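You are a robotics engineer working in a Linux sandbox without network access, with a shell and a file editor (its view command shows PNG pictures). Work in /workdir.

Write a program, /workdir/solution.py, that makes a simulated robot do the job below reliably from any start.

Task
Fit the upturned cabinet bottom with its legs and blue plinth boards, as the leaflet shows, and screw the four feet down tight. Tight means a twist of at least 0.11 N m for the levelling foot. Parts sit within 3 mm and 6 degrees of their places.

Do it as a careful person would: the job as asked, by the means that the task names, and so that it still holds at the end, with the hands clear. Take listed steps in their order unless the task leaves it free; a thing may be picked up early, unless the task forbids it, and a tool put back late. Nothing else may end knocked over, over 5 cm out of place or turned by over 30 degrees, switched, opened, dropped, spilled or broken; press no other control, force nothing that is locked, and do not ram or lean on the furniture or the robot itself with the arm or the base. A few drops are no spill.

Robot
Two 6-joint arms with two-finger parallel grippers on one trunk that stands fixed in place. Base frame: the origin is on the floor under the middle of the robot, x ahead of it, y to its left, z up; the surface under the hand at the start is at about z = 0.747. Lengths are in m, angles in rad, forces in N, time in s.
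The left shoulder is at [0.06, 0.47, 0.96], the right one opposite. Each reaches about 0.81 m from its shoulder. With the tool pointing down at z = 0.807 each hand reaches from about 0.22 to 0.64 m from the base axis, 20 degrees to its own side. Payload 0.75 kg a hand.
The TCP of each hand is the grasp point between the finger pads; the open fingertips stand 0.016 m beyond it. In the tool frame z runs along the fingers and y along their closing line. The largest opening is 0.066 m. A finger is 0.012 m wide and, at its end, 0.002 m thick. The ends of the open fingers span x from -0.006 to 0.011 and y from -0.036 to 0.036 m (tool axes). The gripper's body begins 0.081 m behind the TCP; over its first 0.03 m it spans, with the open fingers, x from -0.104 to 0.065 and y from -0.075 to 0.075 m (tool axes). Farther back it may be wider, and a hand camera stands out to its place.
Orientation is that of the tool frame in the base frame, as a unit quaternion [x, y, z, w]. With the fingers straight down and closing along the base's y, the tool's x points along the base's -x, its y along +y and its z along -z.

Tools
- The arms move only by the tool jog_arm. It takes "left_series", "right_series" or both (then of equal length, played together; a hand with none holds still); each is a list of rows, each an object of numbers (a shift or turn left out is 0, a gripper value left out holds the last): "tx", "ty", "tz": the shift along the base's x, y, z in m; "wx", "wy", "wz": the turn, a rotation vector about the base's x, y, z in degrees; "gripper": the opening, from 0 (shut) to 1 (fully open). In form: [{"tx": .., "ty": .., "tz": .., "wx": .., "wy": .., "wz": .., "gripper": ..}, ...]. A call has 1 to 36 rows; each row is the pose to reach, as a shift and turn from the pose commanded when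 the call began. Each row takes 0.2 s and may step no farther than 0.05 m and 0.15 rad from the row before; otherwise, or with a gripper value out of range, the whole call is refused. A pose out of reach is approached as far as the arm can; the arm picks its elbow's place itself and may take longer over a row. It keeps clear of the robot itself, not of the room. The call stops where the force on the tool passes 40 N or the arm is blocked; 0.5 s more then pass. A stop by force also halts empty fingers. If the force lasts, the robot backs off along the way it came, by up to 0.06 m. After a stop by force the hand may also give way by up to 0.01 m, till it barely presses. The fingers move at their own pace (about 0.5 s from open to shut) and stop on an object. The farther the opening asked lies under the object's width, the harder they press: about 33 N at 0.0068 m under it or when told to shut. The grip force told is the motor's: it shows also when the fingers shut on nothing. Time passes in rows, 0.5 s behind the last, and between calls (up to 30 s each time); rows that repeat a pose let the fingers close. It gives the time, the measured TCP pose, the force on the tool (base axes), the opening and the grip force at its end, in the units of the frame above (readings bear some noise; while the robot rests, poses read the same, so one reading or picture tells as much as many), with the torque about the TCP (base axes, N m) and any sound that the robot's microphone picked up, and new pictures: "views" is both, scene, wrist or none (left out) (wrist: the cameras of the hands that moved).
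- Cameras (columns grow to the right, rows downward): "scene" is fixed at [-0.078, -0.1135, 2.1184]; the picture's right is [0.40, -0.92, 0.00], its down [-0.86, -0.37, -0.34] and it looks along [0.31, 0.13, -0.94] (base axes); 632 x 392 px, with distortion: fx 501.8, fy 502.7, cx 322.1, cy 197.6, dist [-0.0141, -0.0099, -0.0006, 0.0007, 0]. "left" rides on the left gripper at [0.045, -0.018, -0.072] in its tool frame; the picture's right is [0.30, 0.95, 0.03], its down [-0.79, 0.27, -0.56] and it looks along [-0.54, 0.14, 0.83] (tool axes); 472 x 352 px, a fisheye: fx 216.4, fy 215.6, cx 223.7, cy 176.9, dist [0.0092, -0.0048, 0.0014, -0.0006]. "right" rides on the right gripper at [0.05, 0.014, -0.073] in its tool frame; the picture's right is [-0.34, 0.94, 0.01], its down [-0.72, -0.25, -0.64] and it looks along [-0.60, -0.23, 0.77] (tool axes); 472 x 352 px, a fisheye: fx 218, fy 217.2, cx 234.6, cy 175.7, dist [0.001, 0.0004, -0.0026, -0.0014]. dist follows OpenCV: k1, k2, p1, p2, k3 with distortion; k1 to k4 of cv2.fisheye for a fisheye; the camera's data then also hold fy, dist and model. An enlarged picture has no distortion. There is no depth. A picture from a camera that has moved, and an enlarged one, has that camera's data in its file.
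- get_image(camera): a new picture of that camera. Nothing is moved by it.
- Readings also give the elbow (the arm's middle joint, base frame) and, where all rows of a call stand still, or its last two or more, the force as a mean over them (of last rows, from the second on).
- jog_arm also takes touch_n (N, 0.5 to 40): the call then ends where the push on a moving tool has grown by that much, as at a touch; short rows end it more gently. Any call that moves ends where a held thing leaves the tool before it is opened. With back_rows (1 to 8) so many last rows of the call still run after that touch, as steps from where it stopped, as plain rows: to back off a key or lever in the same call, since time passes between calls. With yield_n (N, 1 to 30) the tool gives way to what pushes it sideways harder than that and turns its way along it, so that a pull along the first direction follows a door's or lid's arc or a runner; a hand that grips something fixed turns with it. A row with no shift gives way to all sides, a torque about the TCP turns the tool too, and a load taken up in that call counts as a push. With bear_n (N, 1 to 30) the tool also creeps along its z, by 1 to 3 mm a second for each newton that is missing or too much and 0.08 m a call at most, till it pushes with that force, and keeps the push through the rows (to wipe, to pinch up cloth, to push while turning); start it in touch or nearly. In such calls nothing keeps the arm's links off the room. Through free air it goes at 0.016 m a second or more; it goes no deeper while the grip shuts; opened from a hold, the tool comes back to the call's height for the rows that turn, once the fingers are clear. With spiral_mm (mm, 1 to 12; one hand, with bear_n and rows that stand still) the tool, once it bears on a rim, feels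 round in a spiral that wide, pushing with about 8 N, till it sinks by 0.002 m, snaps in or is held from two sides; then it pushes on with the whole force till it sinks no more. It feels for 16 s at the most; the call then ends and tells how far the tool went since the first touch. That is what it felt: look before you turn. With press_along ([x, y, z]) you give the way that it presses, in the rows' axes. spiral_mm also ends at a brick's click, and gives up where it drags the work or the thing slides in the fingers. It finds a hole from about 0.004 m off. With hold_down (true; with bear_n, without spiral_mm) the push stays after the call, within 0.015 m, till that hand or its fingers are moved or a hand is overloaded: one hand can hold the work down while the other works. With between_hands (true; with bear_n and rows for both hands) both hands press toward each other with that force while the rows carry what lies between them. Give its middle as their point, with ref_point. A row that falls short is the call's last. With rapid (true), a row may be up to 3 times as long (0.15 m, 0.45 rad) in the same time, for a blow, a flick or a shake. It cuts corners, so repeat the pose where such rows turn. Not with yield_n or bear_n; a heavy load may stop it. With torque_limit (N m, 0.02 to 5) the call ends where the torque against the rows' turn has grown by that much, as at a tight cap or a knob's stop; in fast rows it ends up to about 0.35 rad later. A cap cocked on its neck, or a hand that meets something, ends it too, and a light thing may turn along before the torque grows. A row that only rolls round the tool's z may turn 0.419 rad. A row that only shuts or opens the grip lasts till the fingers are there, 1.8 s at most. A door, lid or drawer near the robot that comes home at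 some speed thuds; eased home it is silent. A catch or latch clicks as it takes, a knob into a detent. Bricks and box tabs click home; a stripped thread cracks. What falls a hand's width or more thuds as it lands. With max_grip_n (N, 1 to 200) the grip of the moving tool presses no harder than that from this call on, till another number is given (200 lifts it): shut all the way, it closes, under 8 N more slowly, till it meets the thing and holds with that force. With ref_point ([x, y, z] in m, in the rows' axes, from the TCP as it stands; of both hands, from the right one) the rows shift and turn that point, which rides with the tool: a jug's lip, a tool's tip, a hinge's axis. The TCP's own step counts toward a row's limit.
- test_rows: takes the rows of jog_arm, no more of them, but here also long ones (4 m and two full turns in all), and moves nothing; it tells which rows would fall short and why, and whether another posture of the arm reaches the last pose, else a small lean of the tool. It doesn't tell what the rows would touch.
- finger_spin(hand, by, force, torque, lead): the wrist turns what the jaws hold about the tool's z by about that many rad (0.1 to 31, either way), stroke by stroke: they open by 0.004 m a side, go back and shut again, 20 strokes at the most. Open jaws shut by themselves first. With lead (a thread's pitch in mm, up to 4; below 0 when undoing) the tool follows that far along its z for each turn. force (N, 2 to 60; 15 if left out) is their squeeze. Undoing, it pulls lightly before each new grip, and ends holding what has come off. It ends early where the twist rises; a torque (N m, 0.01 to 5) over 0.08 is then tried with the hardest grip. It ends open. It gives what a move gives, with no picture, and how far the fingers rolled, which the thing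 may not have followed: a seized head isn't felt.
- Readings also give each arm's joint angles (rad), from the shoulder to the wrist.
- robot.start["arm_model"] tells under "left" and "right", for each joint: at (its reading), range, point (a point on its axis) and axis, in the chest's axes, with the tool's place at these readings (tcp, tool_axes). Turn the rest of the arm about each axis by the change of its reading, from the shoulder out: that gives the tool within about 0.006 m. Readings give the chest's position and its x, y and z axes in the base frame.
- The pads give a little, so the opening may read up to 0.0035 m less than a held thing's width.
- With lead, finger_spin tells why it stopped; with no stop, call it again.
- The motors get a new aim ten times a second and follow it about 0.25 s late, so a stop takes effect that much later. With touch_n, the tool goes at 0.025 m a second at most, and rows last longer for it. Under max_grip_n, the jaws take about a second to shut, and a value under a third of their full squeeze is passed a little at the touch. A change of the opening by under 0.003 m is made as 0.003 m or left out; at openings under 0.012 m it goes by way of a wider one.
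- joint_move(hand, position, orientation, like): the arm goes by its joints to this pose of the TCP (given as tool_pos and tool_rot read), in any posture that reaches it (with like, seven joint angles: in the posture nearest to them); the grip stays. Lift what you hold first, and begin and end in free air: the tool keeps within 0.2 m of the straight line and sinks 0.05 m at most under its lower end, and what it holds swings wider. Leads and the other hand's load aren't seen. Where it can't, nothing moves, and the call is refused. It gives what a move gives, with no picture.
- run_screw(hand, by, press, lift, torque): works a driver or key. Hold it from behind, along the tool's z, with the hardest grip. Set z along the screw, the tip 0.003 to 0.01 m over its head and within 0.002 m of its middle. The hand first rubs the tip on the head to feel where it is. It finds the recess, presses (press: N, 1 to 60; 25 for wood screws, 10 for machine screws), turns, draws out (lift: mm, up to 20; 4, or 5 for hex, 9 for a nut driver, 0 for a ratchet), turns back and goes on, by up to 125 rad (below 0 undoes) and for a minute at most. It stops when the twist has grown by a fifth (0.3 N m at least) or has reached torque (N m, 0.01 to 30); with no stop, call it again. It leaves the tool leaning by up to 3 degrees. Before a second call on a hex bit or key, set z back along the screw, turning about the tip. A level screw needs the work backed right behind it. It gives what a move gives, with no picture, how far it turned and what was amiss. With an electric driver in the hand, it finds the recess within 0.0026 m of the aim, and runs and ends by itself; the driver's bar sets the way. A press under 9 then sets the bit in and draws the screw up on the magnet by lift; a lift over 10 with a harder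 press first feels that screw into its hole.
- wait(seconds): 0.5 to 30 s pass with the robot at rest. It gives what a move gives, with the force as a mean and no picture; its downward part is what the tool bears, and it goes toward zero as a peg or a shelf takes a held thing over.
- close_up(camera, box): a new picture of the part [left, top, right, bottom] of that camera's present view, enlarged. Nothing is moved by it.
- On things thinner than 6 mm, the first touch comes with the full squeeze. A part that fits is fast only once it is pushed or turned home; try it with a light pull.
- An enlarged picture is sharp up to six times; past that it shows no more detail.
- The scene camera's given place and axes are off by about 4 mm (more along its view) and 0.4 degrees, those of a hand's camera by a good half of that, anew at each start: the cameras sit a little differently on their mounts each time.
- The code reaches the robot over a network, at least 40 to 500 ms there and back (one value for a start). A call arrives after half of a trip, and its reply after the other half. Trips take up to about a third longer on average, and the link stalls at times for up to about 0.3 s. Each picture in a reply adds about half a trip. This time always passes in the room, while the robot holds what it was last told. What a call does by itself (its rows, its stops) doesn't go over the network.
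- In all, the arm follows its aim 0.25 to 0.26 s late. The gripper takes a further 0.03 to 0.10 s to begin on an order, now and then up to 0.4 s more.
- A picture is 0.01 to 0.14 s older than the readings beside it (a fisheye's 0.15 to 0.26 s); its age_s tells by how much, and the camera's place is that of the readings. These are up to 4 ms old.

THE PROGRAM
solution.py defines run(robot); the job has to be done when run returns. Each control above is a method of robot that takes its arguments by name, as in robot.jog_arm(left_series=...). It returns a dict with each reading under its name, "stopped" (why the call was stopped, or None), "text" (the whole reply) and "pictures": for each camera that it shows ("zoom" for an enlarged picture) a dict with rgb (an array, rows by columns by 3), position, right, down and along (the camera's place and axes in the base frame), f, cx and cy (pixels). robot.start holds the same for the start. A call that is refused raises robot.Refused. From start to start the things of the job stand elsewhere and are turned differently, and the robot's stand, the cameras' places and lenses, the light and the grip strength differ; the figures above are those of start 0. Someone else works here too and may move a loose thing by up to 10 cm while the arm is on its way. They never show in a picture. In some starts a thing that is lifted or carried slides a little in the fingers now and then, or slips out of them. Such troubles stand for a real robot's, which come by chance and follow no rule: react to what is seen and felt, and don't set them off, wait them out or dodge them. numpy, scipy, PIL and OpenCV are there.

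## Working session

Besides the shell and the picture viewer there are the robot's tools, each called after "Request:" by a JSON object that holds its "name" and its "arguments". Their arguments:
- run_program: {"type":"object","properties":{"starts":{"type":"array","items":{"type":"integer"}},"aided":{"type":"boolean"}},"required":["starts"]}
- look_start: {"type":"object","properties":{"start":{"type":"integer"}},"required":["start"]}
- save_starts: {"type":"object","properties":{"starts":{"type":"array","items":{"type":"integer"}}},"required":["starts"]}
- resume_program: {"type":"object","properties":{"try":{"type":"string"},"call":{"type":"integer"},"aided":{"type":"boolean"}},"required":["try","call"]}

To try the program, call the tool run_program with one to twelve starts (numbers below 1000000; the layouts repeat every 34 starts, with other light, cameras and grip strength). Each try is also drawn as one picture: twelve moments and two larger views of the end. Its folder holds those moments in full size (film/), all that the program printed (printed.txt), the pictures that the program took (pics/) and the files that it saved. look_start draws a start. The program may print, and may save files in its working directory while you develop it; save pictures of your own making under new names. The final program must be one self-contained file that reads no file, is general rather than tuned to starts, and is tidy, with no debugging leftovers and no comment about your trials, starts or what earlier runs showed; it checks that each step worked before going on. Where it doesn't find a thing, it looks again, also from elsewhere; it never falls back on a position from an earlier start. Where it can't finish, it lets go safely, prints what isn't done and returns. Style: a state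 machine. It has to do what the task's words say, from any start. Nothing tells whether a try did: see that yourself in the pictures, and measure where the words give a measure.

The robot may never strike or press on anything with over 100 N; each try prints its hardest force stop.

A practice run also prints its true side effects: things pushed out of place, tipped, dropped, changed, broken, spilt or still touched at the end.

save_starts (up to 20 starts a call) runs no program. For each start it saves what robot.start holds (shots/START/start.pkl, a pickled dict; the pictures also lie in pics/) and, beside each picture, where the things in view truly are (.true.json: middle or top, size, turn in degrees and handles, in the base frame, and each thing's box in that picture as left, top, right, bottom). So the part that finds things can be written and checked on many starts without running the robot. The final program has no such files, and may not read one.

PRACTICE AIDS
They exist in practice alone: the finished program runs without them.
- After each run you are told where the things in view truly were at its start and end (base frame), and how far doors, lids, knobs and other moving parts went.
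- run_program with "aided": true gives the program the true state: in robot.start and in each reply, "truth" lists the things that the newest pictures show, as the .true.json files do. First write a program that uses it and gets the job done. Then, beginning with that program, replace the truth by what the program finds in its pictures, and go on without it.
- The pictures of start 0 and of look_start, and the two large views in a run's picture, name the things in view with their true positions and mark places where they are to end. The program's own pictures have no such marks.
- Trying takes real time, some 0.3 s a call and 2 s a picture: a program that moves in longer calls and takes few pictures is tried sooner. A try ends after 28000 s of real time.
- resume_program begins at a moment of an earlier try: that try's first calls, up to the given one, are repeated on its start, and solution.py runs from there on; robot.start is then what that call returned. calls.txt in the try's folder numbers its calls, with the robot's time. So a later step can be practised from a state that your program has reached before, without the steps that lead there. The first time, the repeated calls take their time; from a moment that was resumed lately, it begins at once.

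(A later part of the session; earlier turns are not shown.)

```bash
cd /workdir; cat src/e_arm.py src/d_kin.py
```

```text
# ---------------------------------------------------------------- one arm with its gripper and camera

FULL_OPEN = 0.066
FULL_GRIP = 200
STRAIGHT_ELBOW = 0.2
DOWN = np.diag([-1.0, 1.0, -1.0])
DEAD_BAND = np.array([4.5, 11.5, 7.0, 2.3, 1.0, 6.0]) * 1e-3

# The ends of a finger's straight edges in millimetres, in the tool's frame with y counted from the pad.
FINGER_EDGES = np.array([[(-1.53, 0, 15.01), (-27.18, 7.01, -56.71)], [(-1.5, 0, 15.62), (8.0, 0, 15.74)],
                         [(8.55, 1.75, 15.41), (17.24, 20.81, -28.21)], [(1.08, 2.12, -5.17), (-17.66, 7.17, -57.69)],
                         [(2.76, 2.22, -5.39), (10.69, 6.05, -44.87)], [(-16.0, 7.07, -56.01), (3.0, 7.21, -56.02)]])


def finger_wires(width):
    rows = []
    for side in (-1, 1):
        for a, b in (FINGER_EDGES * MM + width / 2 * Y) * [1, side, 1]:
            points = a + np.outer(spaced(0.08, 0.92, min(0.14, 2.5 * MM / norm(b - a))), b - a)
            rows.append(rows_of(points, unit(b - a), -side * Y, -side * Y, 0))
    return Shape(edges=np.vstack(rows), faces=rows_of([(0.05, 0, -0.07)], Z, ANY))


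def finger_section(z):
    """Lowest x, highest x and thickness of a finger at this place along the tool."""
    d = 16 * MM - z
    return -2 * MM - 0.35 * d, 9.5 * MM + 0.23 * d, min(2.2 * MM + 0.43 * d, 30 * MM)


def finger_solids(width):
    solids = Solids()
    ends = np.array([16, 10, 3, -5, -15, -27, -42, -60]) * MM
    for z1, z0 in zip(ends, ends[1:]):
        x0, x1, thick = finger_section(z0)
        for side in (-1, 1):
            solids += Solids.box((x0, side * (width / 2 + (16 * MM - z1) / 11), z0),
                                 (x1, side * (width / 2 + thick), z1 + MM))
    for side in (-1, 1):
        solids += Solids.box((-15 * MM, side * (width / 2 + 2 * MM), -81 * MM), (15 * MM, side * 75 * MM, -57 * MM))
    return solids


class Arm:
    """Moves one hand to poses given in the world that the cameras see."""

    def __init__(self, robot, side):
        self.robot, self.side, self.other = robot, side, None
        start = robot.start
        self.chain = Chain(start['arm_model'][side], np.array(start['chest position']))
        self.play, self.held = np.zeros(6), None
        self.reading = self._read(start)
        self.told_mount = inv(self.reading) @ View(start['pictures'][side]).T
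        self.calibration = Calibration(self.chain, self.told_mount)
        self._absorb(start)
        self._anchor()
        self.first_posture = self.posture
        self.lens = self._view(start['pictures'][side])

    def _read(self, reply):
        return pose(Rotation.from_quat(reply[self.side + '_tool_rot']).as_matrix(), reply[self.side + '_tool_pos'])

    def _absorb(self, reply):
        before, self.reading = self.reading, self._read(reply)
        self.calibration.moved(self.chain.angles(self.reading) - self.chain.angles(before))
        self.clock, self.width = reply['clock'], reply[self.side + '_gripper_width']
        self.force = np.array(reply[self.side + '_force'])
        self.posture, self.at_rest = [float(angle) for angle in reply[self.side + '_joint angles']], False

    @property
    def T(self):
        return self.calibration.tool(self.reading)

    @property
    def camera(self):
        return self.calibration.camera(self.reading)

    def slack(self, T):
        return self.chain.slack(self.calibration.reading_for(T))

    def _command(self, q, play):
        return self.chain.tool(q + play - self.chain.sag(q))

    def _anchor(self):
        """Takes the place where the arm has come to rest as the one that it was sent to."""
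        self.command, self.load = self._command(self.chain.angles(self.reading), self.play), 0.0

    def jog(self, steps, width=None, **options):
        """Plays rows given as steps from the present command, and keeps track of that command."""
        rows = [dict(zip(('tx', 'ty', 'tz', 'wx', 'wy', 'wz'), map(float, np.r_[s[:3], s[3:] / DEG]))) for s in steps]
        if width is not None:
            rows[0]['gripper'] = float(np.clip(width / FULL_OPEN, 0, 1))
        reply = self.robot.jog_arm(**{self.side + '_series': rows}, **options)
        self._absorb(reply)
        self.command = nudge(self.command, np.asarray(steps[-1], float))
        if reply['stopped']:
            self.other._absorb(reply)
            for arm in (self, self.other):
                arm.play = arm.play / 2
                arm._anchor()
        return reply

    def follow(self, joints, width=None, free=True, **options):
        """Moves through these joint readings, making up for the joints' friction and sag."""
        plays, self.load = [self.play], 0.0
        for change in np.diff(np.r_[[self.chain.angles(self.reading)], joints], axis=0):
            plays.append(np.clip(plays[-1] + 8 * change, -DEAD_BAND, DEAD_BAND))
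        path = [self.command]
        for command in self._command(joints, np.array(plays[1:])):
            last, step = path[-1], gap(path[-1], command)
            n = int(np.ceil(max(norm(step[:3]) / 0.048, norm(step[3:]) / 0.145, 0.1)))
            path += [nudge(last, step * i / n) for i in range(1, n + 1)]
        for i in range(1, len(path), 36):
            reply = self.jog(gap(self.command, np.array(path[i:i + 36])), width, **options)
            if reply['stopped']:
                return reply
        self.play = plays[-1]
        if free and abs(self.force[2]) < 9:
            error = gap(self.chain.tool(joints[-1]), self.reading)
            self.command = nudge(self.command, (0.7 if norm(error[:3]) < 4 * MM else 0.9) * error)
        return reply

    def joints(self, T, spare=4.5 * MM):
        return self.chain.angles(self.calibration.reading_for(T), spare)

    def unlock(self):
        """Brings an elbow or wrist that has passed its straight position back to the posture of the start."""
        if self.posture[3] < STRAIGHT_ELBOW + 0.02 or abs(self.posture[4]) > 2.3 or self.posture[5] < 0:
            T = self.chain.tool(self.chain.angles(shift(0.04 * Z) @ self.reading, 0.025))
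            self._absorb(self.robot.joint_move(
                hand=self.side, position=T[:3, 3].tolist(), like=self.first_posture[:6] + [0.0],
                orientation=Rotation.from_matrix(T[:3, :3]).as_quat().tolist()))
            self._anchor()

    def straight(self, T, pace, start=None):
        """The joint readings along a straight line to a pose, at so much a row."""
        here = self.T if start is None else start
        step = gap(here, T)
        n = int(np.ceil(max(norm(step[:3]) / pace, norm(step[3:]) / min(0.12, 8 * pace), 0.1)))
        return self.joints(nudge(here, np.outer(np.arange(1, n + 1) / n, step)))

    def swing(self, T, riders, level, width=None):
        """Goes to a pose by the joints, keeping these points of the tool over a level on the way."""
        def raised(poses):
            return shift(np.maximum(level - apply(poses, riders)[..., 2].min(-1), 0)[..., None] * Z) @ poses
        self.unlock()
        here = self.T
        a, b = self.joints(raised(here)), self.joints(raised(T))
        n = int(abs(b - a) @ [17, 17, 12, 6, 6, 7] / 1.3) + 1
        across = self.calibration.tool(self.chain.tool(a + np.outer(np.arange(1, n + 1) / n, b - a)))
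        return self.follow(np.r_[self.straight(raised(here), 0.02), self.joints(raised(across), 0.012),
                                 self.straight(T, 0.02, raised(T))], width)

    def vantage(self, target, distance, yaw):
        """A pose from which the camera has the target in the part of its picture that the fingers leave free."""
        mount = self.calibration.mount
        outward = rot(heading(target - self.chain.shoulder) * Z) @ -Y
        R = rot(np.outer(np.arange(0, 61, 5) * DEG, outward)) @ rot(yaw * Z) @ DOWN
        poses = pose(R, target - R @ at(mount, distance * unit(np.array([0, -0.33, 1]))))
        return poses[np.minimum(self.slack(poses), 0.015).argmax()]

    def line(self, T, pace=0.02, width=None, **options):
        return self.follow(self.straight(T, pace), width, **options)

    def poise(self, T, way=-Z, point=(0, 0, 0), within=1.5 * MM, tries=3):
        """Comes to a pose with every joint already turning as it will along the way beyond."""
        q = self.joints(T)
        onward = self.joints(shift(5 * MM * way) @ T) - q
        run_up = onward + np.where(onward < -2e-4, -1, 1) * (0.4 * DEAD_BAND + 0.003)
        for _ in range(tries):
            lead_in = self.straight(self.chain.tool(q - run_up) @ inv(self.chain.tool(q)) @ T, 0.015)[:-1]
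            if self.follow(np.r_[lead_in, q - np.outer([1, 1, 0.6, 0.3, 0, 0], run_up)])['stopped']:
                break
            error = gap(self.T, T, at(self.T, point))
            if norm(np.cross(error[:3], way)) < within and abs(error[:3] @ way) < 3 * MM and norm(error[3:]) < 0.7 * DEG:
                break
            if self.force @ way < -12:
                break

    def descend(self, T, way):
        """Goes along the way to a pose, with a second go if it ends off it; tells whether it got there."""
        for _ in range(2):
            stopped = self.line(T, 0.008, free=False)['stopped']
            short = gap(self.T, T)[:3] @ way
            if stopped or (short > 3 * MM and self.force @ way < -9):
                return False
            self._anchor()
            if abs(short) < 2.5 * MM:
                break
        return short < 5 * MM

    def push(self, T, point, force, step):
        """Goes down toward a pose, pressing harder where it is held up, up to this force.

        Each joint is led by what the force bends it, so that nothing is shoved sideways."""
        levers = self.chain.levers(T, point) @ -Z
        bend = levers * self.chain.SOFTNESS
        stiffness = 1 / (levers @ bend)
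        left = (at(self.T, point) - at(T, point))[2]
        for _ in range(40):
            load = self.load
            if load >= force or left < 0:
                break
            stride = min(step, (force - load) / stiffness + MM, left + MM)
            q = self.joints(shift((left - stride / 2) * Z) @ T) + bend * (load + stiffness * stride / 2)
            if self.follow(np.array([q, q]), free=False)['stopped']:
                break
            before, left = left, (at(self.T, point) - at(T, point))[2]
            self.load = max(0.0, load + stiffness * (stride - before + left))

    def wind(self, poses, point, force, **options):
        """Goes through these poses while bearing down on a point of the tool with this force."""
        bend = np.array([self.chain.levers(T, point) @ -Z for T in poses]) * self.chain.SOFTNESS
        return self.follow(self.joints(poses) + force * bend, free=False, **options)

    def relax(self):
        """Stops pressing, and stays where it is."""
        self.play, self.load = np.zeros(6), 0.0
        step = gap(self.command, self._command(self.chain.angles(self.reading), self.play))
        self.jog(np.outer([0.33, 0.67, 1], step))

    def grip(self, width, **options):
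        return self.jog(np.zeros((2, 6)), width, **options)

    @property
    def carried(self):
        """The pose of the part in the hand; held is that pose as the camera sees it."""
        return self.camera @ self.held

    def tool_for(self, T):
        return T @ inv(self.held) @ inv(self.calibration.bracket())

    def _view(self, picture):
        view = View(picture)
        view.arm = self
        view.reading = self.reading = view.T @ inv(self.told_mount)
        view.shade(finger_solids(self.width).moved(inv(self.calibration.bracket())))
        view.T = self.camera
        return view

    def settle(self):
        """Waits until the arm has stopped swaying, since a picture is older than the readings beside it."""
        for _ in range(4):
            if not self.at_rest:
                before = self.reading
                self._absorb(self.robot.wait(seconds=0.5))
                self.at_rest = norm(gap(before, self.reading)[:3]) < 1.2 * MM

    def look(self):
        self.settle()
        self.lens = self._view(self.robot.get_image(camera=self.side)['pictures'][self.side])
        return self.lens

    def gauge(self):
        """Measures by the fingers how the camera truly sits on the hand; tells whether it saw them."""
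        view = self.look()
        view.T, view.riders = self.told_mount, Solids()
        fit = search(finger_wires(self.width), pose(), [view], covariance(2.7 * MM, 0.005), tries=8000)
        if fit.score > 0.72:
            self.calibration.remount(inv(fit.T) @ self.told_mount)
        return fit.score > 0.72

    def zoom(self, points, margin=12):
        """An enlarged picture that holds these points."""
        self.settle()
        self.lens.T = self.camera
        uv = np.clip(self.lens.project(points), 0, self.lens.size)
        half = np.clip((uv.max(0) - uv.min(0)).max() / 2 + margin, 60, 172)
        middle = np.clip((uv.max(0) + uv.min(0)) / 2, half, self.lens.size - half)
        box = [int(c) for c in np.r_[middle - half, middle + half]]
        return self._view(self.robot.close_up(camera=self.side, box=box)['pictures']['zoom'])


# ---------------------------------------------------------------- the arms' kinematics

class Chain:
    """One arm. Its angles are heading, shoulder lift, elbow bend, forearm roll, wrist bend and spin."""

    SOFTNESS = np.array([3.2, 3.2, 2.4, 14, 9.5, 14]) * 1e-3

    def __init__(self, model, chest):
        points = np.array(model['point']) + chest
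        self.shoulder = points[1]
        self.upper = norm(points[3] - points[1])
        self.fore = norm(points[5] - points[3])
        self.hand = norm(np.array(model['tcp']) + chest - points[5])
        self.reach = self.upper + self.fore - 7 * MM
        self.low = np.array([-2.6, 0.17, 0.0, -1.9, 0.3, -2.95])
        self.high = np.array([2.6, 2.6, 2.6, 1.9, 2.1, 2.95])

    def wrist(self, T):
        return T[..., :3, 3] - self.hand * T[..., :3, 2]

    def angles(self, T, spare=1e-6):
        """Inverse kinematics with the elbow up; a pose out of reach gets the arm all but stretched."""
        w = self.wrist(T) - self.shoulder
        a, b = self.upper, self.fore
        d = np.clip(norm(w), 0.05, a + b - spare)
        head = heading(w)
        bend = np.arccos((d * d - a * a - b * b) / (2 * a * b))
        lift = np.arctan2(w[..., 2], norm(w[..., :2])) + np.arctan2(b * np.sin(bend), a + b * np.cos(bend))
        forearm = rot(head[..., None] * Z) @ rot((bend - lift)[..., None] * Y)
        M = np.swapaxes(forearm, -1, -2) @ T[..., :3, :3]
        pitch = np.arccos(np.clip(M[..., 0, 2], -1, 1))
        roll = np.arctan2(M[..., 1, 2], -M[..., 2, 2])
        spin = np.arctan2(M[..., 0, 1], -M[..., 0, 0])
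        return np.stack([head, lift, bend, roll, pitch, spin], -1)

    def links(self, q):
        """The frames at the six joints, their axes, and the tool's pose."""
        q = np.asarray(q, float)
        frames, axes = [], []
        T = shift(self.shoulder)
        for i, (length, axis) in enumerate(((0, Z), (0, -Y), (self.upper, Y), (self.fore, X), (0, Y), (0, X))):
            T = T @ shift(length * X) @ turn(q[..., i, None] * axis)
            frames.append(T)
            axes.append(T[..., :3, :3] @ axis)
        return np.stack(frames, -3), np.stack(axes, -2), T @ shift(self.hand * X) @ turn(np.pi / 2 * Y)

    def tool(self, q):
        return self.links(q)[2]

    def sag(self, q):
        """How far the arm's own weight pulls each joint from its command."""
        frames, axes, T = self.links(q)
        joints = frames[..., :3, 3]
        masses = ((0.8, 1, (joints[..., 1, :] + joints[..., 2, :]) / 2),
                  (0.6, 2, (joints[..., 2, :] + joints[..., 3, :]) / 2),
                  (0.9, 5, at(T, (-0.01, 0, -0.11))))
        torque = sum(mass * (np.arange(6) <= last) * (np.cross(p[..., None, :] - joints, -9.8 * Z) * axes).sum(-1)
                     for mass, last, p in masses)
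        return torque * self.SOFTNESS

    def levers(self, T, point):
        """How a point of the tool moves with each joint."""
        frames, axes, T = self.links(self.angles(T))
        return np.cross(axes, at(T, point) - frames[:, :3, 3])

    def slack(self, T):
        """How far, in metres of reach, a pose lies inside what the arm can do."""
        q = self.angles(T)
        limits = 0.2 * np.minimum(q - self.low, self.high - q)[..., [0, 1, 3, 4, 5]].min(-1)
        wrist = self.wrist(T)
        distance, off_trunk = norm(wrist - self.shoulder), norm(wrist * [1, 0.5, 0]) - 0.17
        return np.min([self.reach - distance, distance - 0.2, off_trunk, limits], 0)


def slide(distance):
    """The covariance of a thing that has slid about so far on level ground."""
    return distance ** 2 * covariance([1, 1, 0.07], [0.27, 0.27, 3.3])


class Calibration:
    """Kalman filter for what lies between an arm's readings and the world that the cameras see.

    The state holds the joints' offsets, the pose of the stand, that of the camera on its
    bracket, and a remainder that only lasts while the arm stays where it is."""

    LASTING = np.r_[0.025, 0.015, 0.015, 0.045, 0.045, 0.04, [7 * MM] * 3, [0.007] * 3, [3 * MM] * 3, [0.004] * 3]
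    PASSING = np.array([1.5, 1.5, 2.0, 4.0, 4.0, 5.0]) * 1e-3
    PIVOT = np.array([0.45, 0.1, 0.78])

    def __init__(self, chain, mount):
        self.chain, self.mount, self.prior = chain, mount, np.r_[self.LASTING, self.PASSING]
        self.reset()

    def remount(self, mount):
        self.mount, self.prior[12:15] = mount, 0.4 * MM
        self.reset()

    def reset(self):
        self.state = np.zeros(24)
        self.spread = np.diag(self.prior ** 2)

    def tool(self, reading, state=None):
        x = self.state if state is None else state
        q = self.chain.angles(reading)
        T = self.chain.tool(q + x[..., :6] + x[..., 18:]) @ inv(self.chain.tool(q)) @ reading
        return nudge(T, x[..., 6:12], self.PIVOT)

    def bracket(self, state=None):
        return nudge(self.mount, (self.state if state is None else state)[..., 12:18])

    def camera(self, reading, state=None):
        return self.tool(reading, state) @ self.bracket(state)

    def reading_for(self, T, rounds=4):
        reading = T
        for _ in range(rounds):
            reading = reading @ inv(self.tool(reading)) @ T
        return reading

    def moved(self, joint_change):
        keep = np.r_[np.ones(18), np.full(6, np.exp(-norm(joint_change) / 0.5 - 0.02))]
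        self.state = self.state * keep
        self.spread = self.spread * np.outer(keep, keep)
        self.spread[18:, 18:] += np.diag(self.PASSING ** 2 * (1 - keep[18:] ** 2))

    def loosen(self, distance):
        """Allows for the kit having slid about so far on the table."""
        self.spread[6:12, 6:12] += slide(distance)

    def slope(self, reading, pivot):
        cameras = self.camera(reading, self.state + 1e-5 * np.eye(24))
        return gap(self.camera(reading), cameras, pivot).T / 1e-5

    def doubt(self, reading, pivot):
        """The covariance of where the camera sees a thing at the pivot."""
        H = self.slope(reading, pivot)
        return H @ self.spread @ H.T

    def update(self, reading, camera, noise, pivot):
        """Takes in a measured pose of the camera; gives the surprise in standard deviations."""
        start = self.state
        for _ in range(3):
            H = self.slope(reading, pivot)
            expected = H @ self.spread @ H.T + noise
            gain = self.spread @ H.T @ np.linalg.inv(expected)
            surprise = gap(self.camera(reading), camera, pivot) + H @ (self.state - start)
            self.state = start + gain @ surprise
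        self.spread = (np.eye(24) - gain @ H) @ self.spread
        self.spread = (self.spread + self.spread.T) / 2
        return np.linalg.solve(np.linalg.cholesky(expected), surprise)
```

```bash
cd /workdir; cat src/f_plan.py src/h_kit.py; cat dev.py; cat sm.py
```

```text
# ---------------------------------------------------------------- room to move, grasps and regrasps

FULL_TURN = np.arange(0, 360, 4) * DEG
PAD = np.array([3, 0, 7]) * MM


class Terrain:
    """A map of heights that tells how far points are from whatever stands on the table."""

    CELL = 1.5 * MM
    CORNER = np.array([0.05, -0.75])
    RADII = np.array([0, 1, 2, 3, 4, 6, 8, 11]) * CELL

    def __init__(self, solids, ground):
        self.height = np.full((620, 1100), ground, np.float32)
        for T, half, is_round in zip(solids.T, solids.half, solids.is_round):
            extent = abs(T[:2, :3]) @ half
            low, high = self._cells(T[:2, 3] - extent), self._cells(T[:2, 3] + extent) + 1
            window = self.height[low[0]:high[0], low[1]:high[1]]
            xy = (np.stack(np.indices(window.shape), -1) + low) * self.CELL + self.CORNER
            p, up = (xy - T[:2, 3]) @ T[:2, :3], np.where(abs(T[2, :3]) < 1e-6, 1e-6, T[2, :3])
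            a, b = (-half - 0.3 * MM - p) / up, (half + 0.3 * MM - p) / up
            top = np.maximum(a, b).min(-1)
            hit = np.minimum(a, b).max(-1) < top
            if is_round and abs(up[2]) > 0.98:
                hit &= norm(p[..., :2]) < half[0] + MM
            np.maximum(window, np.where(hit, top + T[2, 3], 0), out=window, casting='unsafe')
        sizes = np.rint(2 * self.RADII / self.CELL).astype(int) + 1
        self.grown = np.stack([cv2.dilate(self.height, cv2.getStructuringElement(cv2.MORPH_ELLIPSE, (n, n)))
                               for n in sizes], -1)

    def _cells(self, xy):
        return np.clip(np.rint((xy - self.CORNER) / self.CELL).astype(int), 0, np.array(self.height.shape) - 1)

    def heights(self, points):
        ij = self._cells(points[..., :2])
        return self.grown[ij[..., 0], ij[..., 1]]

    def clearance(self, points):
        above = points[..., 2:].astype(np.float32) - self.heights(points)
        beside = np.sqrt((np.maximum(above, 0) ** 2 + self.RADII.astype(np.float32) ** 2).min(-1))
        return np.where(above[..., 0] < 0, above[..., 0], beside)


def hand_points(width):
    """Points on the fingers and the gripper's body, and the room that each of them needs."""
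    points = []
    for z in np.array([16, 10, 3, -5, -14, -24, -35, -47, -60, -75]) * MM:
        x0, x1, thick = finger_section(max(z, -60 * MM))
        points += [(x, side * (width / 2 + y), z) for x in (x0, (x0 + x1) / 2, x1)
                   for y in (0, thick) for side in (-1, 1)]
    for x0, x1, y, z0, z1 in np.array([(-35, 35, 75, -111, -81), (-104, -35, 35, -150, -81),
                                       (35, 68, 33, -111, -59), (-38, 38, 38, -230, -150)]) * MM:
        xs, ys = (np.linspace(a, b, int((b - a) / 0.017) + 2) for a, b in ((x0, x1), (-y, y)))
        points += [(a, b, z1) for a in xs for b in ys]
        points += [(a, b, z0) for a in (x0, x1) for b in (-y, 0, y)]
    points = np.array(points)
    return points, np.interp(-points[:, 2], [-0.016, 0.03, 0.07], [1.0 * MM, 2.0 * MM, 5 * MM])


def way_in(T):
    """The steepest way down that lies in the plane of the finger pads."""
    return unit(T[2, 1] * T[:3, 1] - Z)


class Grasps:
    """The ways to hold one kind of part: the tool's poses in the part's frame, and their costs."""

    def __init__(self, kind, shape, k):
        d, pad = DIM, np.array([2, 0, 12]) * MM if kind == 'foot' else PAD
        if kind == 'socket':
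            width, axes, spots = 2 * d['cup'], (X, Y), [((0, 0, 17.5), 0)]
        elif kind == 'leg':
            width, axes, spots = 2 * d['leg'], (X, Y), [((0, 0, 54), 0), ((0, 0, 38), 0.5), ((0, 0, 17), 0.8)]
        elif kind == 'foot':
            width, spots = 2 * d['foot_r'], [((0, 0, 6), 0)]
            axes = [rot(i * np.pi / 12 * Z) @ X for i in range(12)]
        else:
            offsets = (0, 15, 30) if kind == 'short' else (0, 20, 40, 75, 105)
            width, axes = 2 * d['board'], (Y,)
            spots = [((s * x, 0, 53), (x / 45) ** 2) for x in offsets for s in ((-1, 1) if x else (1,))]
            spots += [((0, 0, 62), 2)]
        self.width = width * k * MM
        self.opening = min(self.width + 16 * MM, FULL_OPEN)
        poses, costs = [], []
        leans = np.arange(-180, 180, 7.5) if kind in ('socket', 'leg', 'foot') else np.arange(-60, 61, 7.5)
        for (spot, cost), axis, side, lean in itertools.product(spots, axes, (-1, 1), leans):
            R = np.c_[np.cross(side * axis, -Z), side * axis, -Z] @ rot(lean * DEG * Y)
            for shallow in range(1 + (abs(lean) > dict(socket=50, leg=25, foot=115).get(kind, 180))):
                poses.append(pose(R, np.array(spot) * k * MM - R @ (pad + shallow * 4.5 * MM * Z)))
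                costs.append(cost + shallow)
        poses = np.array(poses)
        clear = shape.solids.distance(apply(poses, hand_points(self.width + 3 * MM)[0])).min(1) > 0.5 * MM
        self.poses, self.costs = poses[clear], np.array(costs)[clear]


def pose_costs(arm, tools, terrain, opening, rise=0.05, squeeze=0.0):
    """How awkward it is for an arm to bring its open hand to each of these poses from so far above.

    The squeeze is how much of its margin of room the hand may give up."""
    shape, tools = tools.shape[:-2], tools.reshape(-1, 4, 4)
    costs = np.full(len(tools), np.inf)
    lean = np.arccos(np.clip(-tools[:, 2, 2], -1, 1))
    index = np.flatnonzero((lean < 62 * DEG) & (abs(tools[:, 2, 1]) < 0.8)
                           & (norm(arm.chain.wrist(tools) - arm.chain.shoulder) < arm.chain.reach + 0.03))
    if not len(index):
        return costs.reshape(shape)
    readings = arm.calibration.reading_for(tools[index], rounds=1)
    slack = np.minimum(arm.chain.slack(readings), arm.chain.slack(shift(rise * Z) @ readings) + 2 * MM)
    spin = arm.chain.angles(readings)[:, 5]
    index, spin, slack = index[slack > 0], spin[slack > 0], slack[slack > 0]
    points, needs = hand_points(opening)
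    room = in_batches(lambda some: (terrain.clearance(apply(some, points)) - needs).min(1), tools[index], 1000)
    wants = np.maximum(1 - np.array([room / (4 * MM), slack / 0.015, slack / 0.04]), 0)
    costs[index] = np.where(room < -squeeze, np.inf,
                            (lean[index] / (30 * DEG)) ** 2 + 0.03 * spin ** 2 + [2, 1.5, 0.9] @ wants ** 2)
    return costs.reshape(shape)


class Move:
    """One arm takes a part with this grasp and puts it at the goal; final tells a place from a stop on the way.

    A grasp with a skew doesn't meet the part's faces squarely, so the part may turn in it.
    The drift is how far beside its aim the arm has been seen to land the part."""

    def __init__(self, cost, arm, grasp, opening, goal, final, skew=0.0):
        self.cost, self.arm, self.grasp, self.opening = cost, arm, grasp, opening
        self.goal, self.final, self.skew, self.drift = goal, final, skew, np.zeros(3)


def cost_table(arms, grasps, poses, terrain, opening, **options):
    """A row of costs for each pose of a part, with a column for each arm and grasp."""
    def rows(some):
        tools = some[:, None] @ grasps.poses
        return np.hstack([pose_costs(arm, tools, terrain, opening, **options) + grasps.costs / 2 for arm in arms])
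    return in_batches(rows, poses, 30)


def onward_costs(ends, between, tolls):
    """For each stop, arm and grasp: the cost of getting a part to a goal once it is put down so.

    ends and between are the cost tables of the goals and of the stops."""
    remaining = np.full(len(between), np.inf)
    for _ in range(4):
        by_grasp = np.r_[ends, between + remaining[:, None]].min(0)
        remaining = (between + by_grasp).min(1) + tolls
    return between + remaining[:, None]


def sweep(T, axis, angles):
    """The poses that T passes in turning clockwise about the upright line through a point."""
    return nudge(T, np.outer(angles, np.r_[0, 0, 0, -Z]), axis)


def run_lengths(good):
    """For each place round a circle: how many good places follow one another from there on."""
    return np.cumprod([np.roll(good, -i, 0) for i in range(len(good))], 0).sum(0)


def stroke_lengths(arm, tools, terrain, opening):
    """For each pose of a sweep: through how many of the poses the hand can turn on from there."""
    return run_lengths(np.isfinite(pose_costs(arm, tools, terrain, opening, 0.035)) & (arm.slack(tools) > 4 * MM))


def plan_stroke(arms, grasps, T, seat, terrain):
    """The grasp from which a foot that stands in its leg can be turned farthest."""
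    moves, seat = [], pose(rot(heading(T[:3, 0]) * Z), seat[:3, 3])
    for arm, grasp in itertools.product(arms, grasps.poses[(grasps.poses[:, 0, 1] > 0.999) & (grasps.poses[:, 2, 2] < -0.5)]):
        tools = sweep(seat @ grasp, seat[:3, 3], FULL_TURN)
        lengths = stroke_lengths(arm, tools, terrain, grasps.opening)
        cost = (1 + (np.arccos(min(1, -grasp[2, 2])) / (40 * DEG)) ** 2) / lengths.max() if lengths.max() > 5 else np.inf
        moves.append(Move(cost, arm, inv(pose(T[:3, :3], seat[:3, 3])) @ tools[lengths.argmax()],
                          grasps.opening, seat, True))
    return min(moves, key=lambda move: move.cost)


def resting_places(kind, shape, P, k, terrain, tilt):
    """Free places where a part can be put down with this tilt, and the cost of using each."""
    def spread_out(places, turns=12):
        spins = turn(np.outer(np.arange(turns) * 2 * np.pi / turns, Z))
        return (P @ shift(np.array(places) * k * MM)[:, None] @ spins).reshape(-1, 4, 4)
    places = list(itertools.product(range(-360, 361, 16), (-116, -60, -20, 0, 20, 60, 110, 145, 176), (0, MAT_Z)))
    grounds = spread_out(places + TRAY_LANDS * (kind == 'foot' and tilt > 0))
    R, points = rot(tilt * DEG * X), thin(shape.points, 120)
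    turned = shape.points @ R.T
    low = turned[:, 2].min()
    sole = thin(shape.points[turned[:, 2] < low + 2.5 * MM], 16)
    poses = grounds @ pose(R, -R @ sole.mean(0) * [1, 1, 0] - low * Z)
    ground, body = grounds[:, 2, 3:], apply(poses, points)
    free = (terrain.heights(body)[..., 4] < np.maximum(body[..., 2] - 4 * MM, ground + MM)).all(1)
    borne = (terrain.heights(apply(poses, 1.3 * sole - 0.3 * sole.mean(0)))[..., 0] > ground - MM).all(1)
    poses = poses[free & borne]
    costs = np.full(len(poses), 4.0 if tilt else 3.0 + 3 * (kind in NESTS))
    if kind in NESTS and not tilt:
        nests = spread_out(NESTS[kind], 2 if kind == 'socket' else 8)
        nests = nests[(terrain.heights(apply(nests, points))[..., 4] < nests[:, 2, 3:] + 3 * MM).all(1)]
        poses, costs = np.r_[poses, nests], np.r_[costs, np.full(len(nests), 3.0)]
    order = np.argsort(norm(poses[:, :2, 3] - [0.33, 0]) + np.random.default_rng(0).uniform(0, 0.25, len(poses)) + 0.05 * costs)
    return poses[order[:160]], costs[order[:160]]


# ---------------------------------------------------------------- what is known of the work

class Part:
    """A loose part: its pose, the evidence on which it was found, and whether that was from near by."""

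    def __init__(self, kind, T, evidence, inspected):
        self.kind, self.T, self.evidence, self.inspected = kind, T, evidence, inspected


class Slot:
    """Where a part belongs: its pose on the panel, how many turns of it fit, how deep it goes in,
    and the points of the part that enter first.

    A short board is unhooked if it has left a groove; it is then put aside until the rest is right."""

    def __init__(self, name, kind, place, yaw, turns, depth, *leads):
        self.name, self.kind, self.turns = name, kind, turns
        self.place, self.yaw, self.depth, self.leads = np.array(place, float), yaw, depth, np.array(leads, float)
        self.rise = 85 if kind in ('long', 'short') else depth + 25
        self.done = self.unhooked = False
        self.moves = self.tries = self.jams = self.twists = self.turned = self.reopened = 0


def list_slots():
    """The leaflet's steps in their order, each with its far row first."""
    d = DIM
    sides, rows = ((1, 'left'), (-1, 'right')), ((-1, 'far'), (1, 'near'))
    corners = [(f'{row} {side}', i * d['leg_x'], j * d['leg_y']) for j, row in rows for i, side in sides]
    leg_top = d['floor_z'] + d['leg_z']
    collars = [(i * d['leg_x'], d['collar_y'], d['collar_low']) for i, _ in sides]
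    tongues = [(i * d['short_x'], 0, 0) for i, _ in sides]
    return ([Slot(n + ' socket', 'socket', (x, y, 0), 0, 2, d['dowel_z'], -d['dowel_z'] * Z) for n, x, y in corners]
            + [Slot(n + ' leg', 'leg', (x, y, d['floor_z']), 0, 4, d['cup_z'] - d['floor_z'], 0 * Z) for n, x, y in corners]
            + [Slot(n + ' long board', 'long', (0, j * (d['leg_y'] + d['collar_y']), 0), np.pi * (j > 0), 1,
                    leg_top - d['collar_low'], *collars) for j, n in rows]
            + [Slot(n + ' short board', 'short', (i * d['groove_x'], 0, 0), np.pi / 2, 2, d['board_z'], *tongues)
               for i, n in sides]
            + [Slot(n + ' foot', 'foot', (x, y, leg_top), 0, 24, d['stem_z'], -d['stem_z'] * Z) for n, x, y in corners])


class Kit:
    """The panel's pose P, the kit's scale k, the slots and the loose parts.

    Letdowns note where a part was not found or could not be taken, and with which pose of the hand.
    Bumps are places where a part that was to be put down met something."""

    def __init__(self):
        self.models = build_shapes(DIM)
        self.slots, self.obstacles = list_slots(), Solids()
        self.loose, self.letdowns, self.bumps = [], [], []
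        self.settle(pose(), 0.96)

    def settle(self, P, k):
        self.P, self.k = P, k
        self.shapes = {kind: shape.scaled(k * MM) for kind, shape in self.models.items()}
        self.fittings = kit_fittings().scaled(k * MM).moved(P)
        self._templates, self._grasps = {}, {}

    def template(self, kind):
        if kind not in self._templates:
            self._templates[kind] = Template(self.shapes[kind])
        return self._templates[kind]

    def grasps(self, kind):
        if kind not in self._grasps:
            self._grasps[kind] = Grasps(kind, self.shapes[kind], self.k)
        return self._grasps[kind]

    def point(self, x, y, z=0):
        return at(self.P, np.array([x, y, z]) * self.k * MM)

    def middle(self, part):
        return at(part.T, self.shapes[part.kind].middle)

    def homes(self, slot):
        """The poses in which a part is right in this slot."""
        yaws = slot.yaw + np.arange(slot.turns) * 2 * np.pi / slot.turns
        return self.P @ pose(rot(np.outer(yaws, Z)), slot.place * self.k * MM)

    def misfit(self, slot, T):
        """The step from the nearest right pose in a slot to this one."""
        homes = self.homes(slot)
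        steps = gap(homes, T, at(homes, self.shapes[slot.kind].middle))
        return steps[norm(steps[:, 3:]).argmin()]

    def started(self, slot, part):
        """Whether a loose part stands in this slot, all the way or not."""
        step = self.misfit(slot, part.T)
        was_in = slot.turned or slot.unhooked
        sway, mouth = np.array([13, slot.depth + 4] if was_in else [7, slot.depth - 2]) * self.k * MM
< truncated lines 294-305 >
...= False, min(slot.moves, 50), 0
        slot.reopened += 1
        if fit.score > 0.3:
            self.loose.append(Part(slot.kind, fit.T, 9, True))
        else:
            slot.twists = slot.turned = 0

    def on_panel(self, part):
        return (abs(at(inv(self.P), self.middle(part))[:2]) < self.shapes['panel'].solids.half[0, :2]).all()

    def mate(self, point):
        """The slot of the fitted part that is nearest to a point, if one is near."""
        near = [(self.shapes[s.kind].solids.moved(self.homes(s)[0]).distance(point), s) for s in self.slots if s.done]
        return min(near + [(0.02, None)], key=lambda pair: pair[0])[1]

    def off_grooves(self, fits, slot):
        """How far the worse end of a short board stands beside its groove, by these fits of the slots' parts."""
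        ends = apply(fits[slot].T, slot.leads * self.k * MM)
        seen = [min(apply(inv(fit.T), ends), key=lambda end: end[1]) for s, fit in fits.items() if s.kind == 'long']
        return max((abs(abs(end[0]) - DIM['groove_x'] * self.k * MM) for end in seen), default=0.0)

    def work(self, but=None, edged=('socket', 'leg', 'long', 'short')):
        """The panel with all that is fitted, as one shape that has the edges of these kinds only."""
        work = self.shapes['panel']
        for slot in self.slots:
            if slot.done and slot is not but:
                shape = self.shapes[slot.kind].moved(inv(self.P) @ self.homes(slot)[0])
                work += shape if slot.kind in edged else Shape(shape.solids)
        return work

    def loose_solids(self, but=None):
        return sum((self.shapes[p.kind].solids.moved(p.T) for p in self.loose if p is not but), Solids())

    def fixtures(self):
        """What stands on the kit board and isn't loose."""
        return self.fittings + self.work().solids.moved(self.P)

    def solids(self, but=None):
        return KIT_BOARD.scaled(self.k * MM).moved(self.P) + self.fixtures() + self.obstacles + self.loose_solids(but)

    def terrain(self, but=None):
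        return Terrain(self.solids(but), self.point(0, 0, TABLE_Z)[2])

    def ground(self, points, panel=False):
        """The level of the table, the kit board or, if asked for, the panel under points given in the panel's frame."""
        x, y, _ = np.moveaxis(points, -1, 0) / (self.k * MM)
        level = np.where((abs(x) < 375) & (abs(y - 25) < 160), MAT_Z, TABLE_Z) * MM
        return np.where(panel & (abs(x) < DIM['panel_x']) & (abs(y) < DIM['panel_y']), 0, level)

    def missing(self):
        """How many parts of each kind are needed but not found."""
        counts = {kind: 0 for kind in Scout.WORTH}
        for slot in self.slots:
            counts[slot.kind] += not slot.done
        for part in self.loose:
            counts[part.kind] -= 1
        return counts

    def mistrust(self, kind, poses):
        """What speaks against a part at these poses: letdowns there, or the table's edge, which looks like one."""
        middles = at(poses, self.shapes[kind].middle)
        return (2.0 * (apply(inv(self.P), middles)[:, 1] > 0.183)
                + sum(norm(middles - spot) < 0.02 for which, spot, _ in self.letdowns if which == kind))

    def shunning(self, tools):
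        """Added costs for poses of the hand that are like one that has failed."""
        steps = [gap(tool, tools) for _, _, tool in self.letdowns]
        return sum(3.0 * ((norm(s[:, :3]) < 0.015) & (norm(s[:, 3:]) < 0.4)) for s in steps) + np.zeros(len(tools))
import sys; sys.path.insert(0,'/workdir')
import devlog,pickle,time,traceback
asm=devlog.build(); globals().update({k:v for k,v in asm.__dict__.items() if not k.startswith('__')})
from PIL import Image
np.set_printoptions(precision=2,suppress=True,linewidth=200)
exec(open('/workdir/dv.py').read().split('np.set_printoptions')[1].split('\n',1)[1])
U=np.array([1e3]*3+[57.3]*3)
def _slim(v):
    d=dict(v.__dict__); d.pop('maps',None); d.pop('tone',None); d.pop('paints',None); return d
def _fat(v,d):
    v.__dict__.update(d); v.tone=cv2.GaussianBlur(v.rgb.astype(np.float32),(0,0),0.7)
View.__getstate__=_slim; View.__setstate__=_fat
def _slimkit(k):
    d=dict(k.__dict__); d['_templates']={}; d['_grasps']={}; return d
Kit.__getstate__=_slimkit
# ---- tracing
LOG=[]
def say(*a):
    LOG.append(' '.join(str(x) for x in a)); open('trace.txt','a').write(LOG[-1]+'\n')
def f1(v): return '['+' '.join('%.1f'%x for x in v)+']'
class G: j=None; R=None; k=0; snaps=True
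_search=asm.search
def search_(shape,T,views,spread,others=Solids(),*a,**k):
    f=_search(shape,T,views,spread,others,*a,**k); j=G.j
    if j is None: return f
    name=next((n for n,s in j.kit.shapes.items() if s is shape),'work'); piv=at(T,shape.middle) if name!='work' else j.arm.T[:3,3]
    say('     see',name,'%.2f'%f.score,f.count,f1(gap(T,f.T,piv)*U),'#%d'%G.R.n); G.k+=1
    if G.snaps and name!='panel': Image.fromarray(overlay(views[-1],[(shape,f.T,(0,255,0) if name=='work' else (255,0,0))],z=2,others=others)).save('s%03d_%d_%s.jpg'%(G.R.n,G.k,name),quality=80)
    return f
asm.search=search_
def wrap_(cls,name,show):
    f=getattr(cls,name)
    def g(self,*a,**k):
        r=f(self,*a,**k)
        if G.j is not None: show(self,r,*a,**k)
        return r
    g.__name__=name; setattr(cls,name,g)
def extra(r): return ' | '.join(l for l in r['text'].split('\n') if not l.startswith(('left_','right_','chest','truth','clock','stops so far')) and 'joints allow' not in l)[:250]
def _jog(a,r,*x,**k):
    if r['stopped'] or extra(r): say('     !! #%d'%G.R.n,extra(r)[:150])
wrap_(Arm,'jog',_jog)
wrap_(Arm,'grip',lambda a,r,w,**k:say('    grip %.1f -> %.1f'%(w*1e3,a.width*1e3),'F',f1(a.force),f1(gap(G.j.part.T@G.j.move.grasp,a.T)*U) if w==0 and a.held is None else ''))
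def _off(j,goal): return f1(np.kron(np.eye(2),j.kit.P[:3,:3].T)@j.offset(goal)*U)
wrap_(Job,'hover',lambda j,r,goal,h,tries=0:say('    hover %.1f'%(h*1e3),_off(j,goal),'F',f1(j.arm.force),'#%d'%G.R.n))
wrap_(Job,'sight_opening',lambda j,r,v:say('    opening',f1(np.kron(np.eye(2),j.kit.P[:3,:3].T)@gap(j.move.goal,r[0],at(j.move.goal,j.leads.mean(0)))*U),'pinch %.1f'%(r[1]*1e3)))
wrap_(Job,'ease_in',lambda j,r,goal,end,room:say('    eased',end,'%.1f'%(room*1e3),_off(j,goal),'F',f1(j.arm.force)))
wrap_(Job,'press',lambda j,r,goal,force,step,stop=0:say('    press %.0f to %.1f'%(force,stop*1e3),_off(j,goal),'F',f1(j.arm.force),'load %.1f #%d'%(j.arm.load,G.R.n)))
wrap_(Arm,'wind',lambda a,r,poses,*x,**k:say('    wind %d rows, turned before %.0f'%(len(poses),G.j.slot.turned/DEG),'left',f1(gap(poses[-1],a.T)*U),'F',f1(a.force),'M',r[a.side+'_torque'],'w%.1f'%(a.width*1e3),'h %.1f'%(G.j.offset(G.j.move.goal)[2]*1e3)))
wrap_(Arm,'_absorb',lambda a,r,reply:a.posture[3]<0.25 and say('     !! elbow %.2f'%a.posture[3]))
wrap_(Arm,'gauge',lambda a,r:say('    gauge',a.side,r,f1(gap(a.told_mount,a.calibration.mount)*U)))
wrap_(Job,'centre',lambda j,r:say('    centred',_off(j,j.move.goal),'F',f1(j.arm.force)))
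def _find(s,r,w):
    tr=[t for t in (G.R.truth or []) if t['name'] in KIND]; o=[]
    for p in r:
        c=s.kit.middle(p); o.append('%s %.1f (%d,%d,%d) t%.0f'%(p.kind,p.evidence,*(c*1e3),np.arccos(min(1,p.T[2,2]))/DEG))
    say('    found',{k:v for k,v in w.items() if v},'; '.join(o))
wrap_(Scout,'find',_find)
def _measure(j,r):
    kit=j.kit; say('    MEAS',' '.join('%s%s(%.1f,%.1f,%.1f)%s'%(''.join(x[0] for x in s.name.split()[:-1]),s.name.split()[-1][0].upper(),*(kit.misfit(s,f.T)[:3]@kit.P[:3,:3]*1e3),('' if f.score>.5 else 's%.2f'%f.score)+('G%.1f'%(kit.off_grooves(r,s)*1e3) if s.kind=='short' else '')) for s,f in r.items() if s.kind not in('socket','leg')))
wrap_(Job,'measure',_measure)
_ft=asm.fit_together
def ft_(*a):
    j,G.j=G.j,None
    if j is not None: pickle.dump((j,a,G.R.truth),open('meas%d.pkl'%G.R.n,'wb'))
    r=_ft(*a); G.j=j; return r
asm.fit_together=ft_
def true_offsets(j,truth):
    if not truth: return ''
    kit=j.kit; got={}
    for t in truth:
        kind=KIND.get(t['name'])
        if not kind: continue
        c=np.array(t['centre']); mid=lambda s:at(kit.homes(s)[0],kit.shapes[kind].middle)
        s=min((s for s in kit.slots if s.kind==kind),key=lambda s:norm(mid(s)-c))
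        if norm(mid(s)-c)<0.04: got[s]=(at(inv(kit.P),mid(s)),at(inv(kit.P),c),t['tilt'])
    ref=[v for s,v in got.items() if s.kind=='socket']
    if len(ref)<3: return 'few sockets'
    a=np.array([v[0] for v in ref]); b=np.array([v[1] for v in ref]); A=(a-a.mean(0))@[1,1j,0]; B=(b-b.mean(0))@[1,1j,0]; w=(B*A.conj()).sum()/(abs(A)**2).sum()
    o=[]
    for s in kit.slots:
        if s in got and s.kind not in('socket','leg'):
            m,c,t=got[s]; d=((c-b.mean(0))@[1,1j,0])/w-(m-a.mean(0))@[1,1j,0]
            o.append('%s%s(%.1f,%.1f,%.1f)%s'%(''.join(x[0] for x in s.name.split()[:-1]),s.name.split()[-1][0].upper(),d.real*1e3,d.imag*1e3,((c-b.mean(0))-(m-a.mean(0)))[2]*1e3,'t%d'%t if t else ''))
    return ' '.join(o)
def drive(robot,ck=None,until=None,patch=None,cap=4200,stall=700):
    t0=time.time()
    if ck:
        devlog.Logged.real=robot; R,j,name=pickle.load(open('/workdir/runs/'+ck,'rb')); state=getattr(j,name,None)
    else:
        R=devlog.Logged(robot); j=Job(R); state=j.gauge
    for a in j.arms.values(): a.__dict__.setdefault('first_posture',[0.9,0.3,0.,1.2,0.,1.7,0.]); a.__dict__.setdefault('posture',list(a.first_posture))
    j.__dict__.setdefault('hunts',0); G.j,G.R=j,R; counts={}; mark=(-1,0)
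    if patch: state=patch(j) or state
    try:
        while state:
            name=state.__name__; counts[name]=counts.get(name,0)+1
            if name in('choose','enter','inspect','review'): pickle.dump((R,j,name),open('ck%d.pkl'%R.n,'wb'))
            info=''
            if name=='approach':
                m=j.move; lean=lambda T:np.arccos(min(1,-(T@m.grasp)[2,2]))/DEG
                info='%s %s cost %.1f final %s lean %.0f/%.0f at %s'%(j.slot.name,m.arm.side,m.cost,m.final,lean(j.part.T),lean(m.goal),f1(j.kit.middle(j.part)*1e3))
            say('%s #%d t=%.0f real=%.0f'%(name.upper(),R.n,j.arm.clock,time.time()-t0),info)
            if until and until(j,name): break
            nd=sum(s.done for s in j.kit.slots)
            if nd!=mark[0]: mark=(nd,time.time())
            if time.time()-t0>cap or time.time()-mark[1]>stall*(1+(nd>11)): print('DEV ABORT',name,R.n); break
            state=state()
            if name=='review' or (name=='verify' and j.slot.kind=='foot'): say('    TRUE',true_offsets(j,R.truth))
            if name=='verify': say('    misfit',f1(j.kit.misfit(j.slot,j.part.T)*U),j.slot.done)
    except Exception: traceback.print_exc(file=sys.stdout)
    print(sum(s.done for s in j.kit.slots),'done; reviews',j.reviews,'real %.0f'%(time.time()-t0),true_offsets(j,R.truth) if j.reviews else '')
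    R.save(); return j
def oldpatch(j):
    old=j.kit; kit=j.kit=Kit(); kit.settle(old.P,old.k); kit.loose=old.loose
    for a,b in zip(kit.slots,old.slots):
        a.done=b.done
        if b is j.slot: j.slot=a
    for a in j.arms.values():
        a.told_mount=a.calibration.mount; a.aim=a.chain.angles(a.reading)
    j.arm.jog(np.zeros((1,6)))
    return j.enter

def watch(robot,kinds=('leg','long','short','foot','socket')):
    """after each jog: note true changes of the fitted parts"""
    last={}
    def show(a,r,*x,**k):
        tr=robot.get_image(camera=a.side).get('truth') or []; j=G.j; o=[]
        for t in tr:
            kind=KIND.get(t['name'])
            if kind not in kinds: continue
            c=np.array(t['centre']); s=min((s for s in j.kit.slots if s.kind==kind),key=lambda s:norm((at(j.kit.homes(s)[0],j.kit.shapes[kind].middle)-c)[:2]))
            if norm((at(j.kit.homes(s)[0],j.kit.shapes[kind].middle)-c))>0.03: continue
            nm=''.join(w[0] for w in s.name.split()[:-1])+kind[:2].upper()
            v=(*np.rint(c*1e3).astype(int),int(t['yaw']%90) if kind!='foot' else 0,t['tilt'])
            if last.get(nm)!=v: o.append('%s %d,%d,%d y%d t%d'%(nm,*v))
            last[nm]=v
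        if o: say('      TRUE #%d'%G.R.n,'; '.join(o))
    wrap_(Arm,'jog',show)

_bs=asm.bore_shows
def bs_(kit,T,views,others):
    v=_bs(kit,T,views,others)
    if G.j is not None and v and T[2,2]<.9: say('     bore %.2f'%v)
    return v
asm.bore_shows=bs_
def odd(robot,kinds=('socket','leg','long','foot'),**kw):
    """only handles the most awkward part, up to its entering"""
    S={}
    def until(j,name):
        kit=j.kit
        if name=='choose' and not S:
            tr=[t for t in robot.get_image(camera='scene')['truth'] if KIND.get(t['name']) in kinds]
            t=max(tr,key=lambda t:(t['tilt']>12)*(1000-100*kinds.index(KIND[t['name']]))+(KIND[t['name']]==kinds[0])*t['centre'][0]+t['tilt']/100); S['k']=KIND[t['name']]; c=np.array(t['centre'])
            print('odd',S['k'],t['tilt'],f1(c*1e3))
            order=['socket','leg','long','short','foot']
            for p in [p for p in kit.loose if p.kind==S['k'] and norm(kit.middle(p)-c)>0.04]:
                kit.slots.remove([s for s in kit.slots if s.kind==S['k']][0]); kit.shapes['x']=kit.shapes[p.kind]; p.kind='x'
            kit.slots.sort(key=lambda s:s.kind!=S['k'])
            miss=Kit.missing
            def m2(self):
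                l=self.loose; self.loose=[p for p in l if p.kind!='x']; r=miss(self); self.loose=l; return r
            Kit.missing=m2
            so=Kit.slot_of; Kit.slot_of=lambda self,p:(p.kind=='x') or so(self,p)
            if S['k'] in('leg','long','foot','socket'):
                while sum(s.kind==S['k'] for s in kit.slots)>1: kit.slots.remove([s for s in kit.slots if s.kind==S['k']][0])
        if name=='enter':
            print('held',[(t['name'],t['tilt']) for t in G.R.truth if norm(np.array(t['centre'])-at(j.arm.carried,j.shape.middle))<0.03]); return True
    return drive(robot,until=until,**kw)
import sys,glob,re
C=dict(LIFT_OUT='O',START_THREAD='',APPROACH='a',GRASP='g',CARRY='c',ENTER='E',BACK_OUT='B',SEAT='S',SCREW='w',SET_DOWN='D',VERIFY='V',INSPECT='I',SURVEY='Y',STOW='T',SLIPPED='!',REVIEW='R',CENTRE='',SHOVE='H',TIP='X')
for p in sys.argv[1:]:
  for d in sorted(glob.glob('/workdir/runs/%s*'%p)):
    out=[];cur=None
    for l in open(d+'/trace.txt'):
        w=l.split()
        if w[0]=='APPROACH':
            m=re.match(r'APPROACH #(\d+) t=\d+ real=\d+ (.*) (left|right) cost \S+ final (\w+) lean (\d+)/(\d+)',l)
            name=''.join(x[0] for x in m[2].split()[:-1])+m[2].split()[-1][0].upper()
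            if name!=cur: cur=name; out.append(' %s#%s:'%(name,m[1]))
            out.append('l' if m[3]=='left' else 'r')
        elif w[0] in C: out.append(C[w[0]])
        elif 'force on the tool' in l: out.append('F')
        elif 'reach' in l: out.append('^')
        elif '!!' in l and 'torque' not in l: out.append('?')
    s=''.join(out)
    s=re.sub(r'((l|r)gw)\1+',lambda m:'(%sw%d)'%(m[2],len(m[0])//3),s).replace('gcESV','.')
    print(d.split('/')[-1],s)
```

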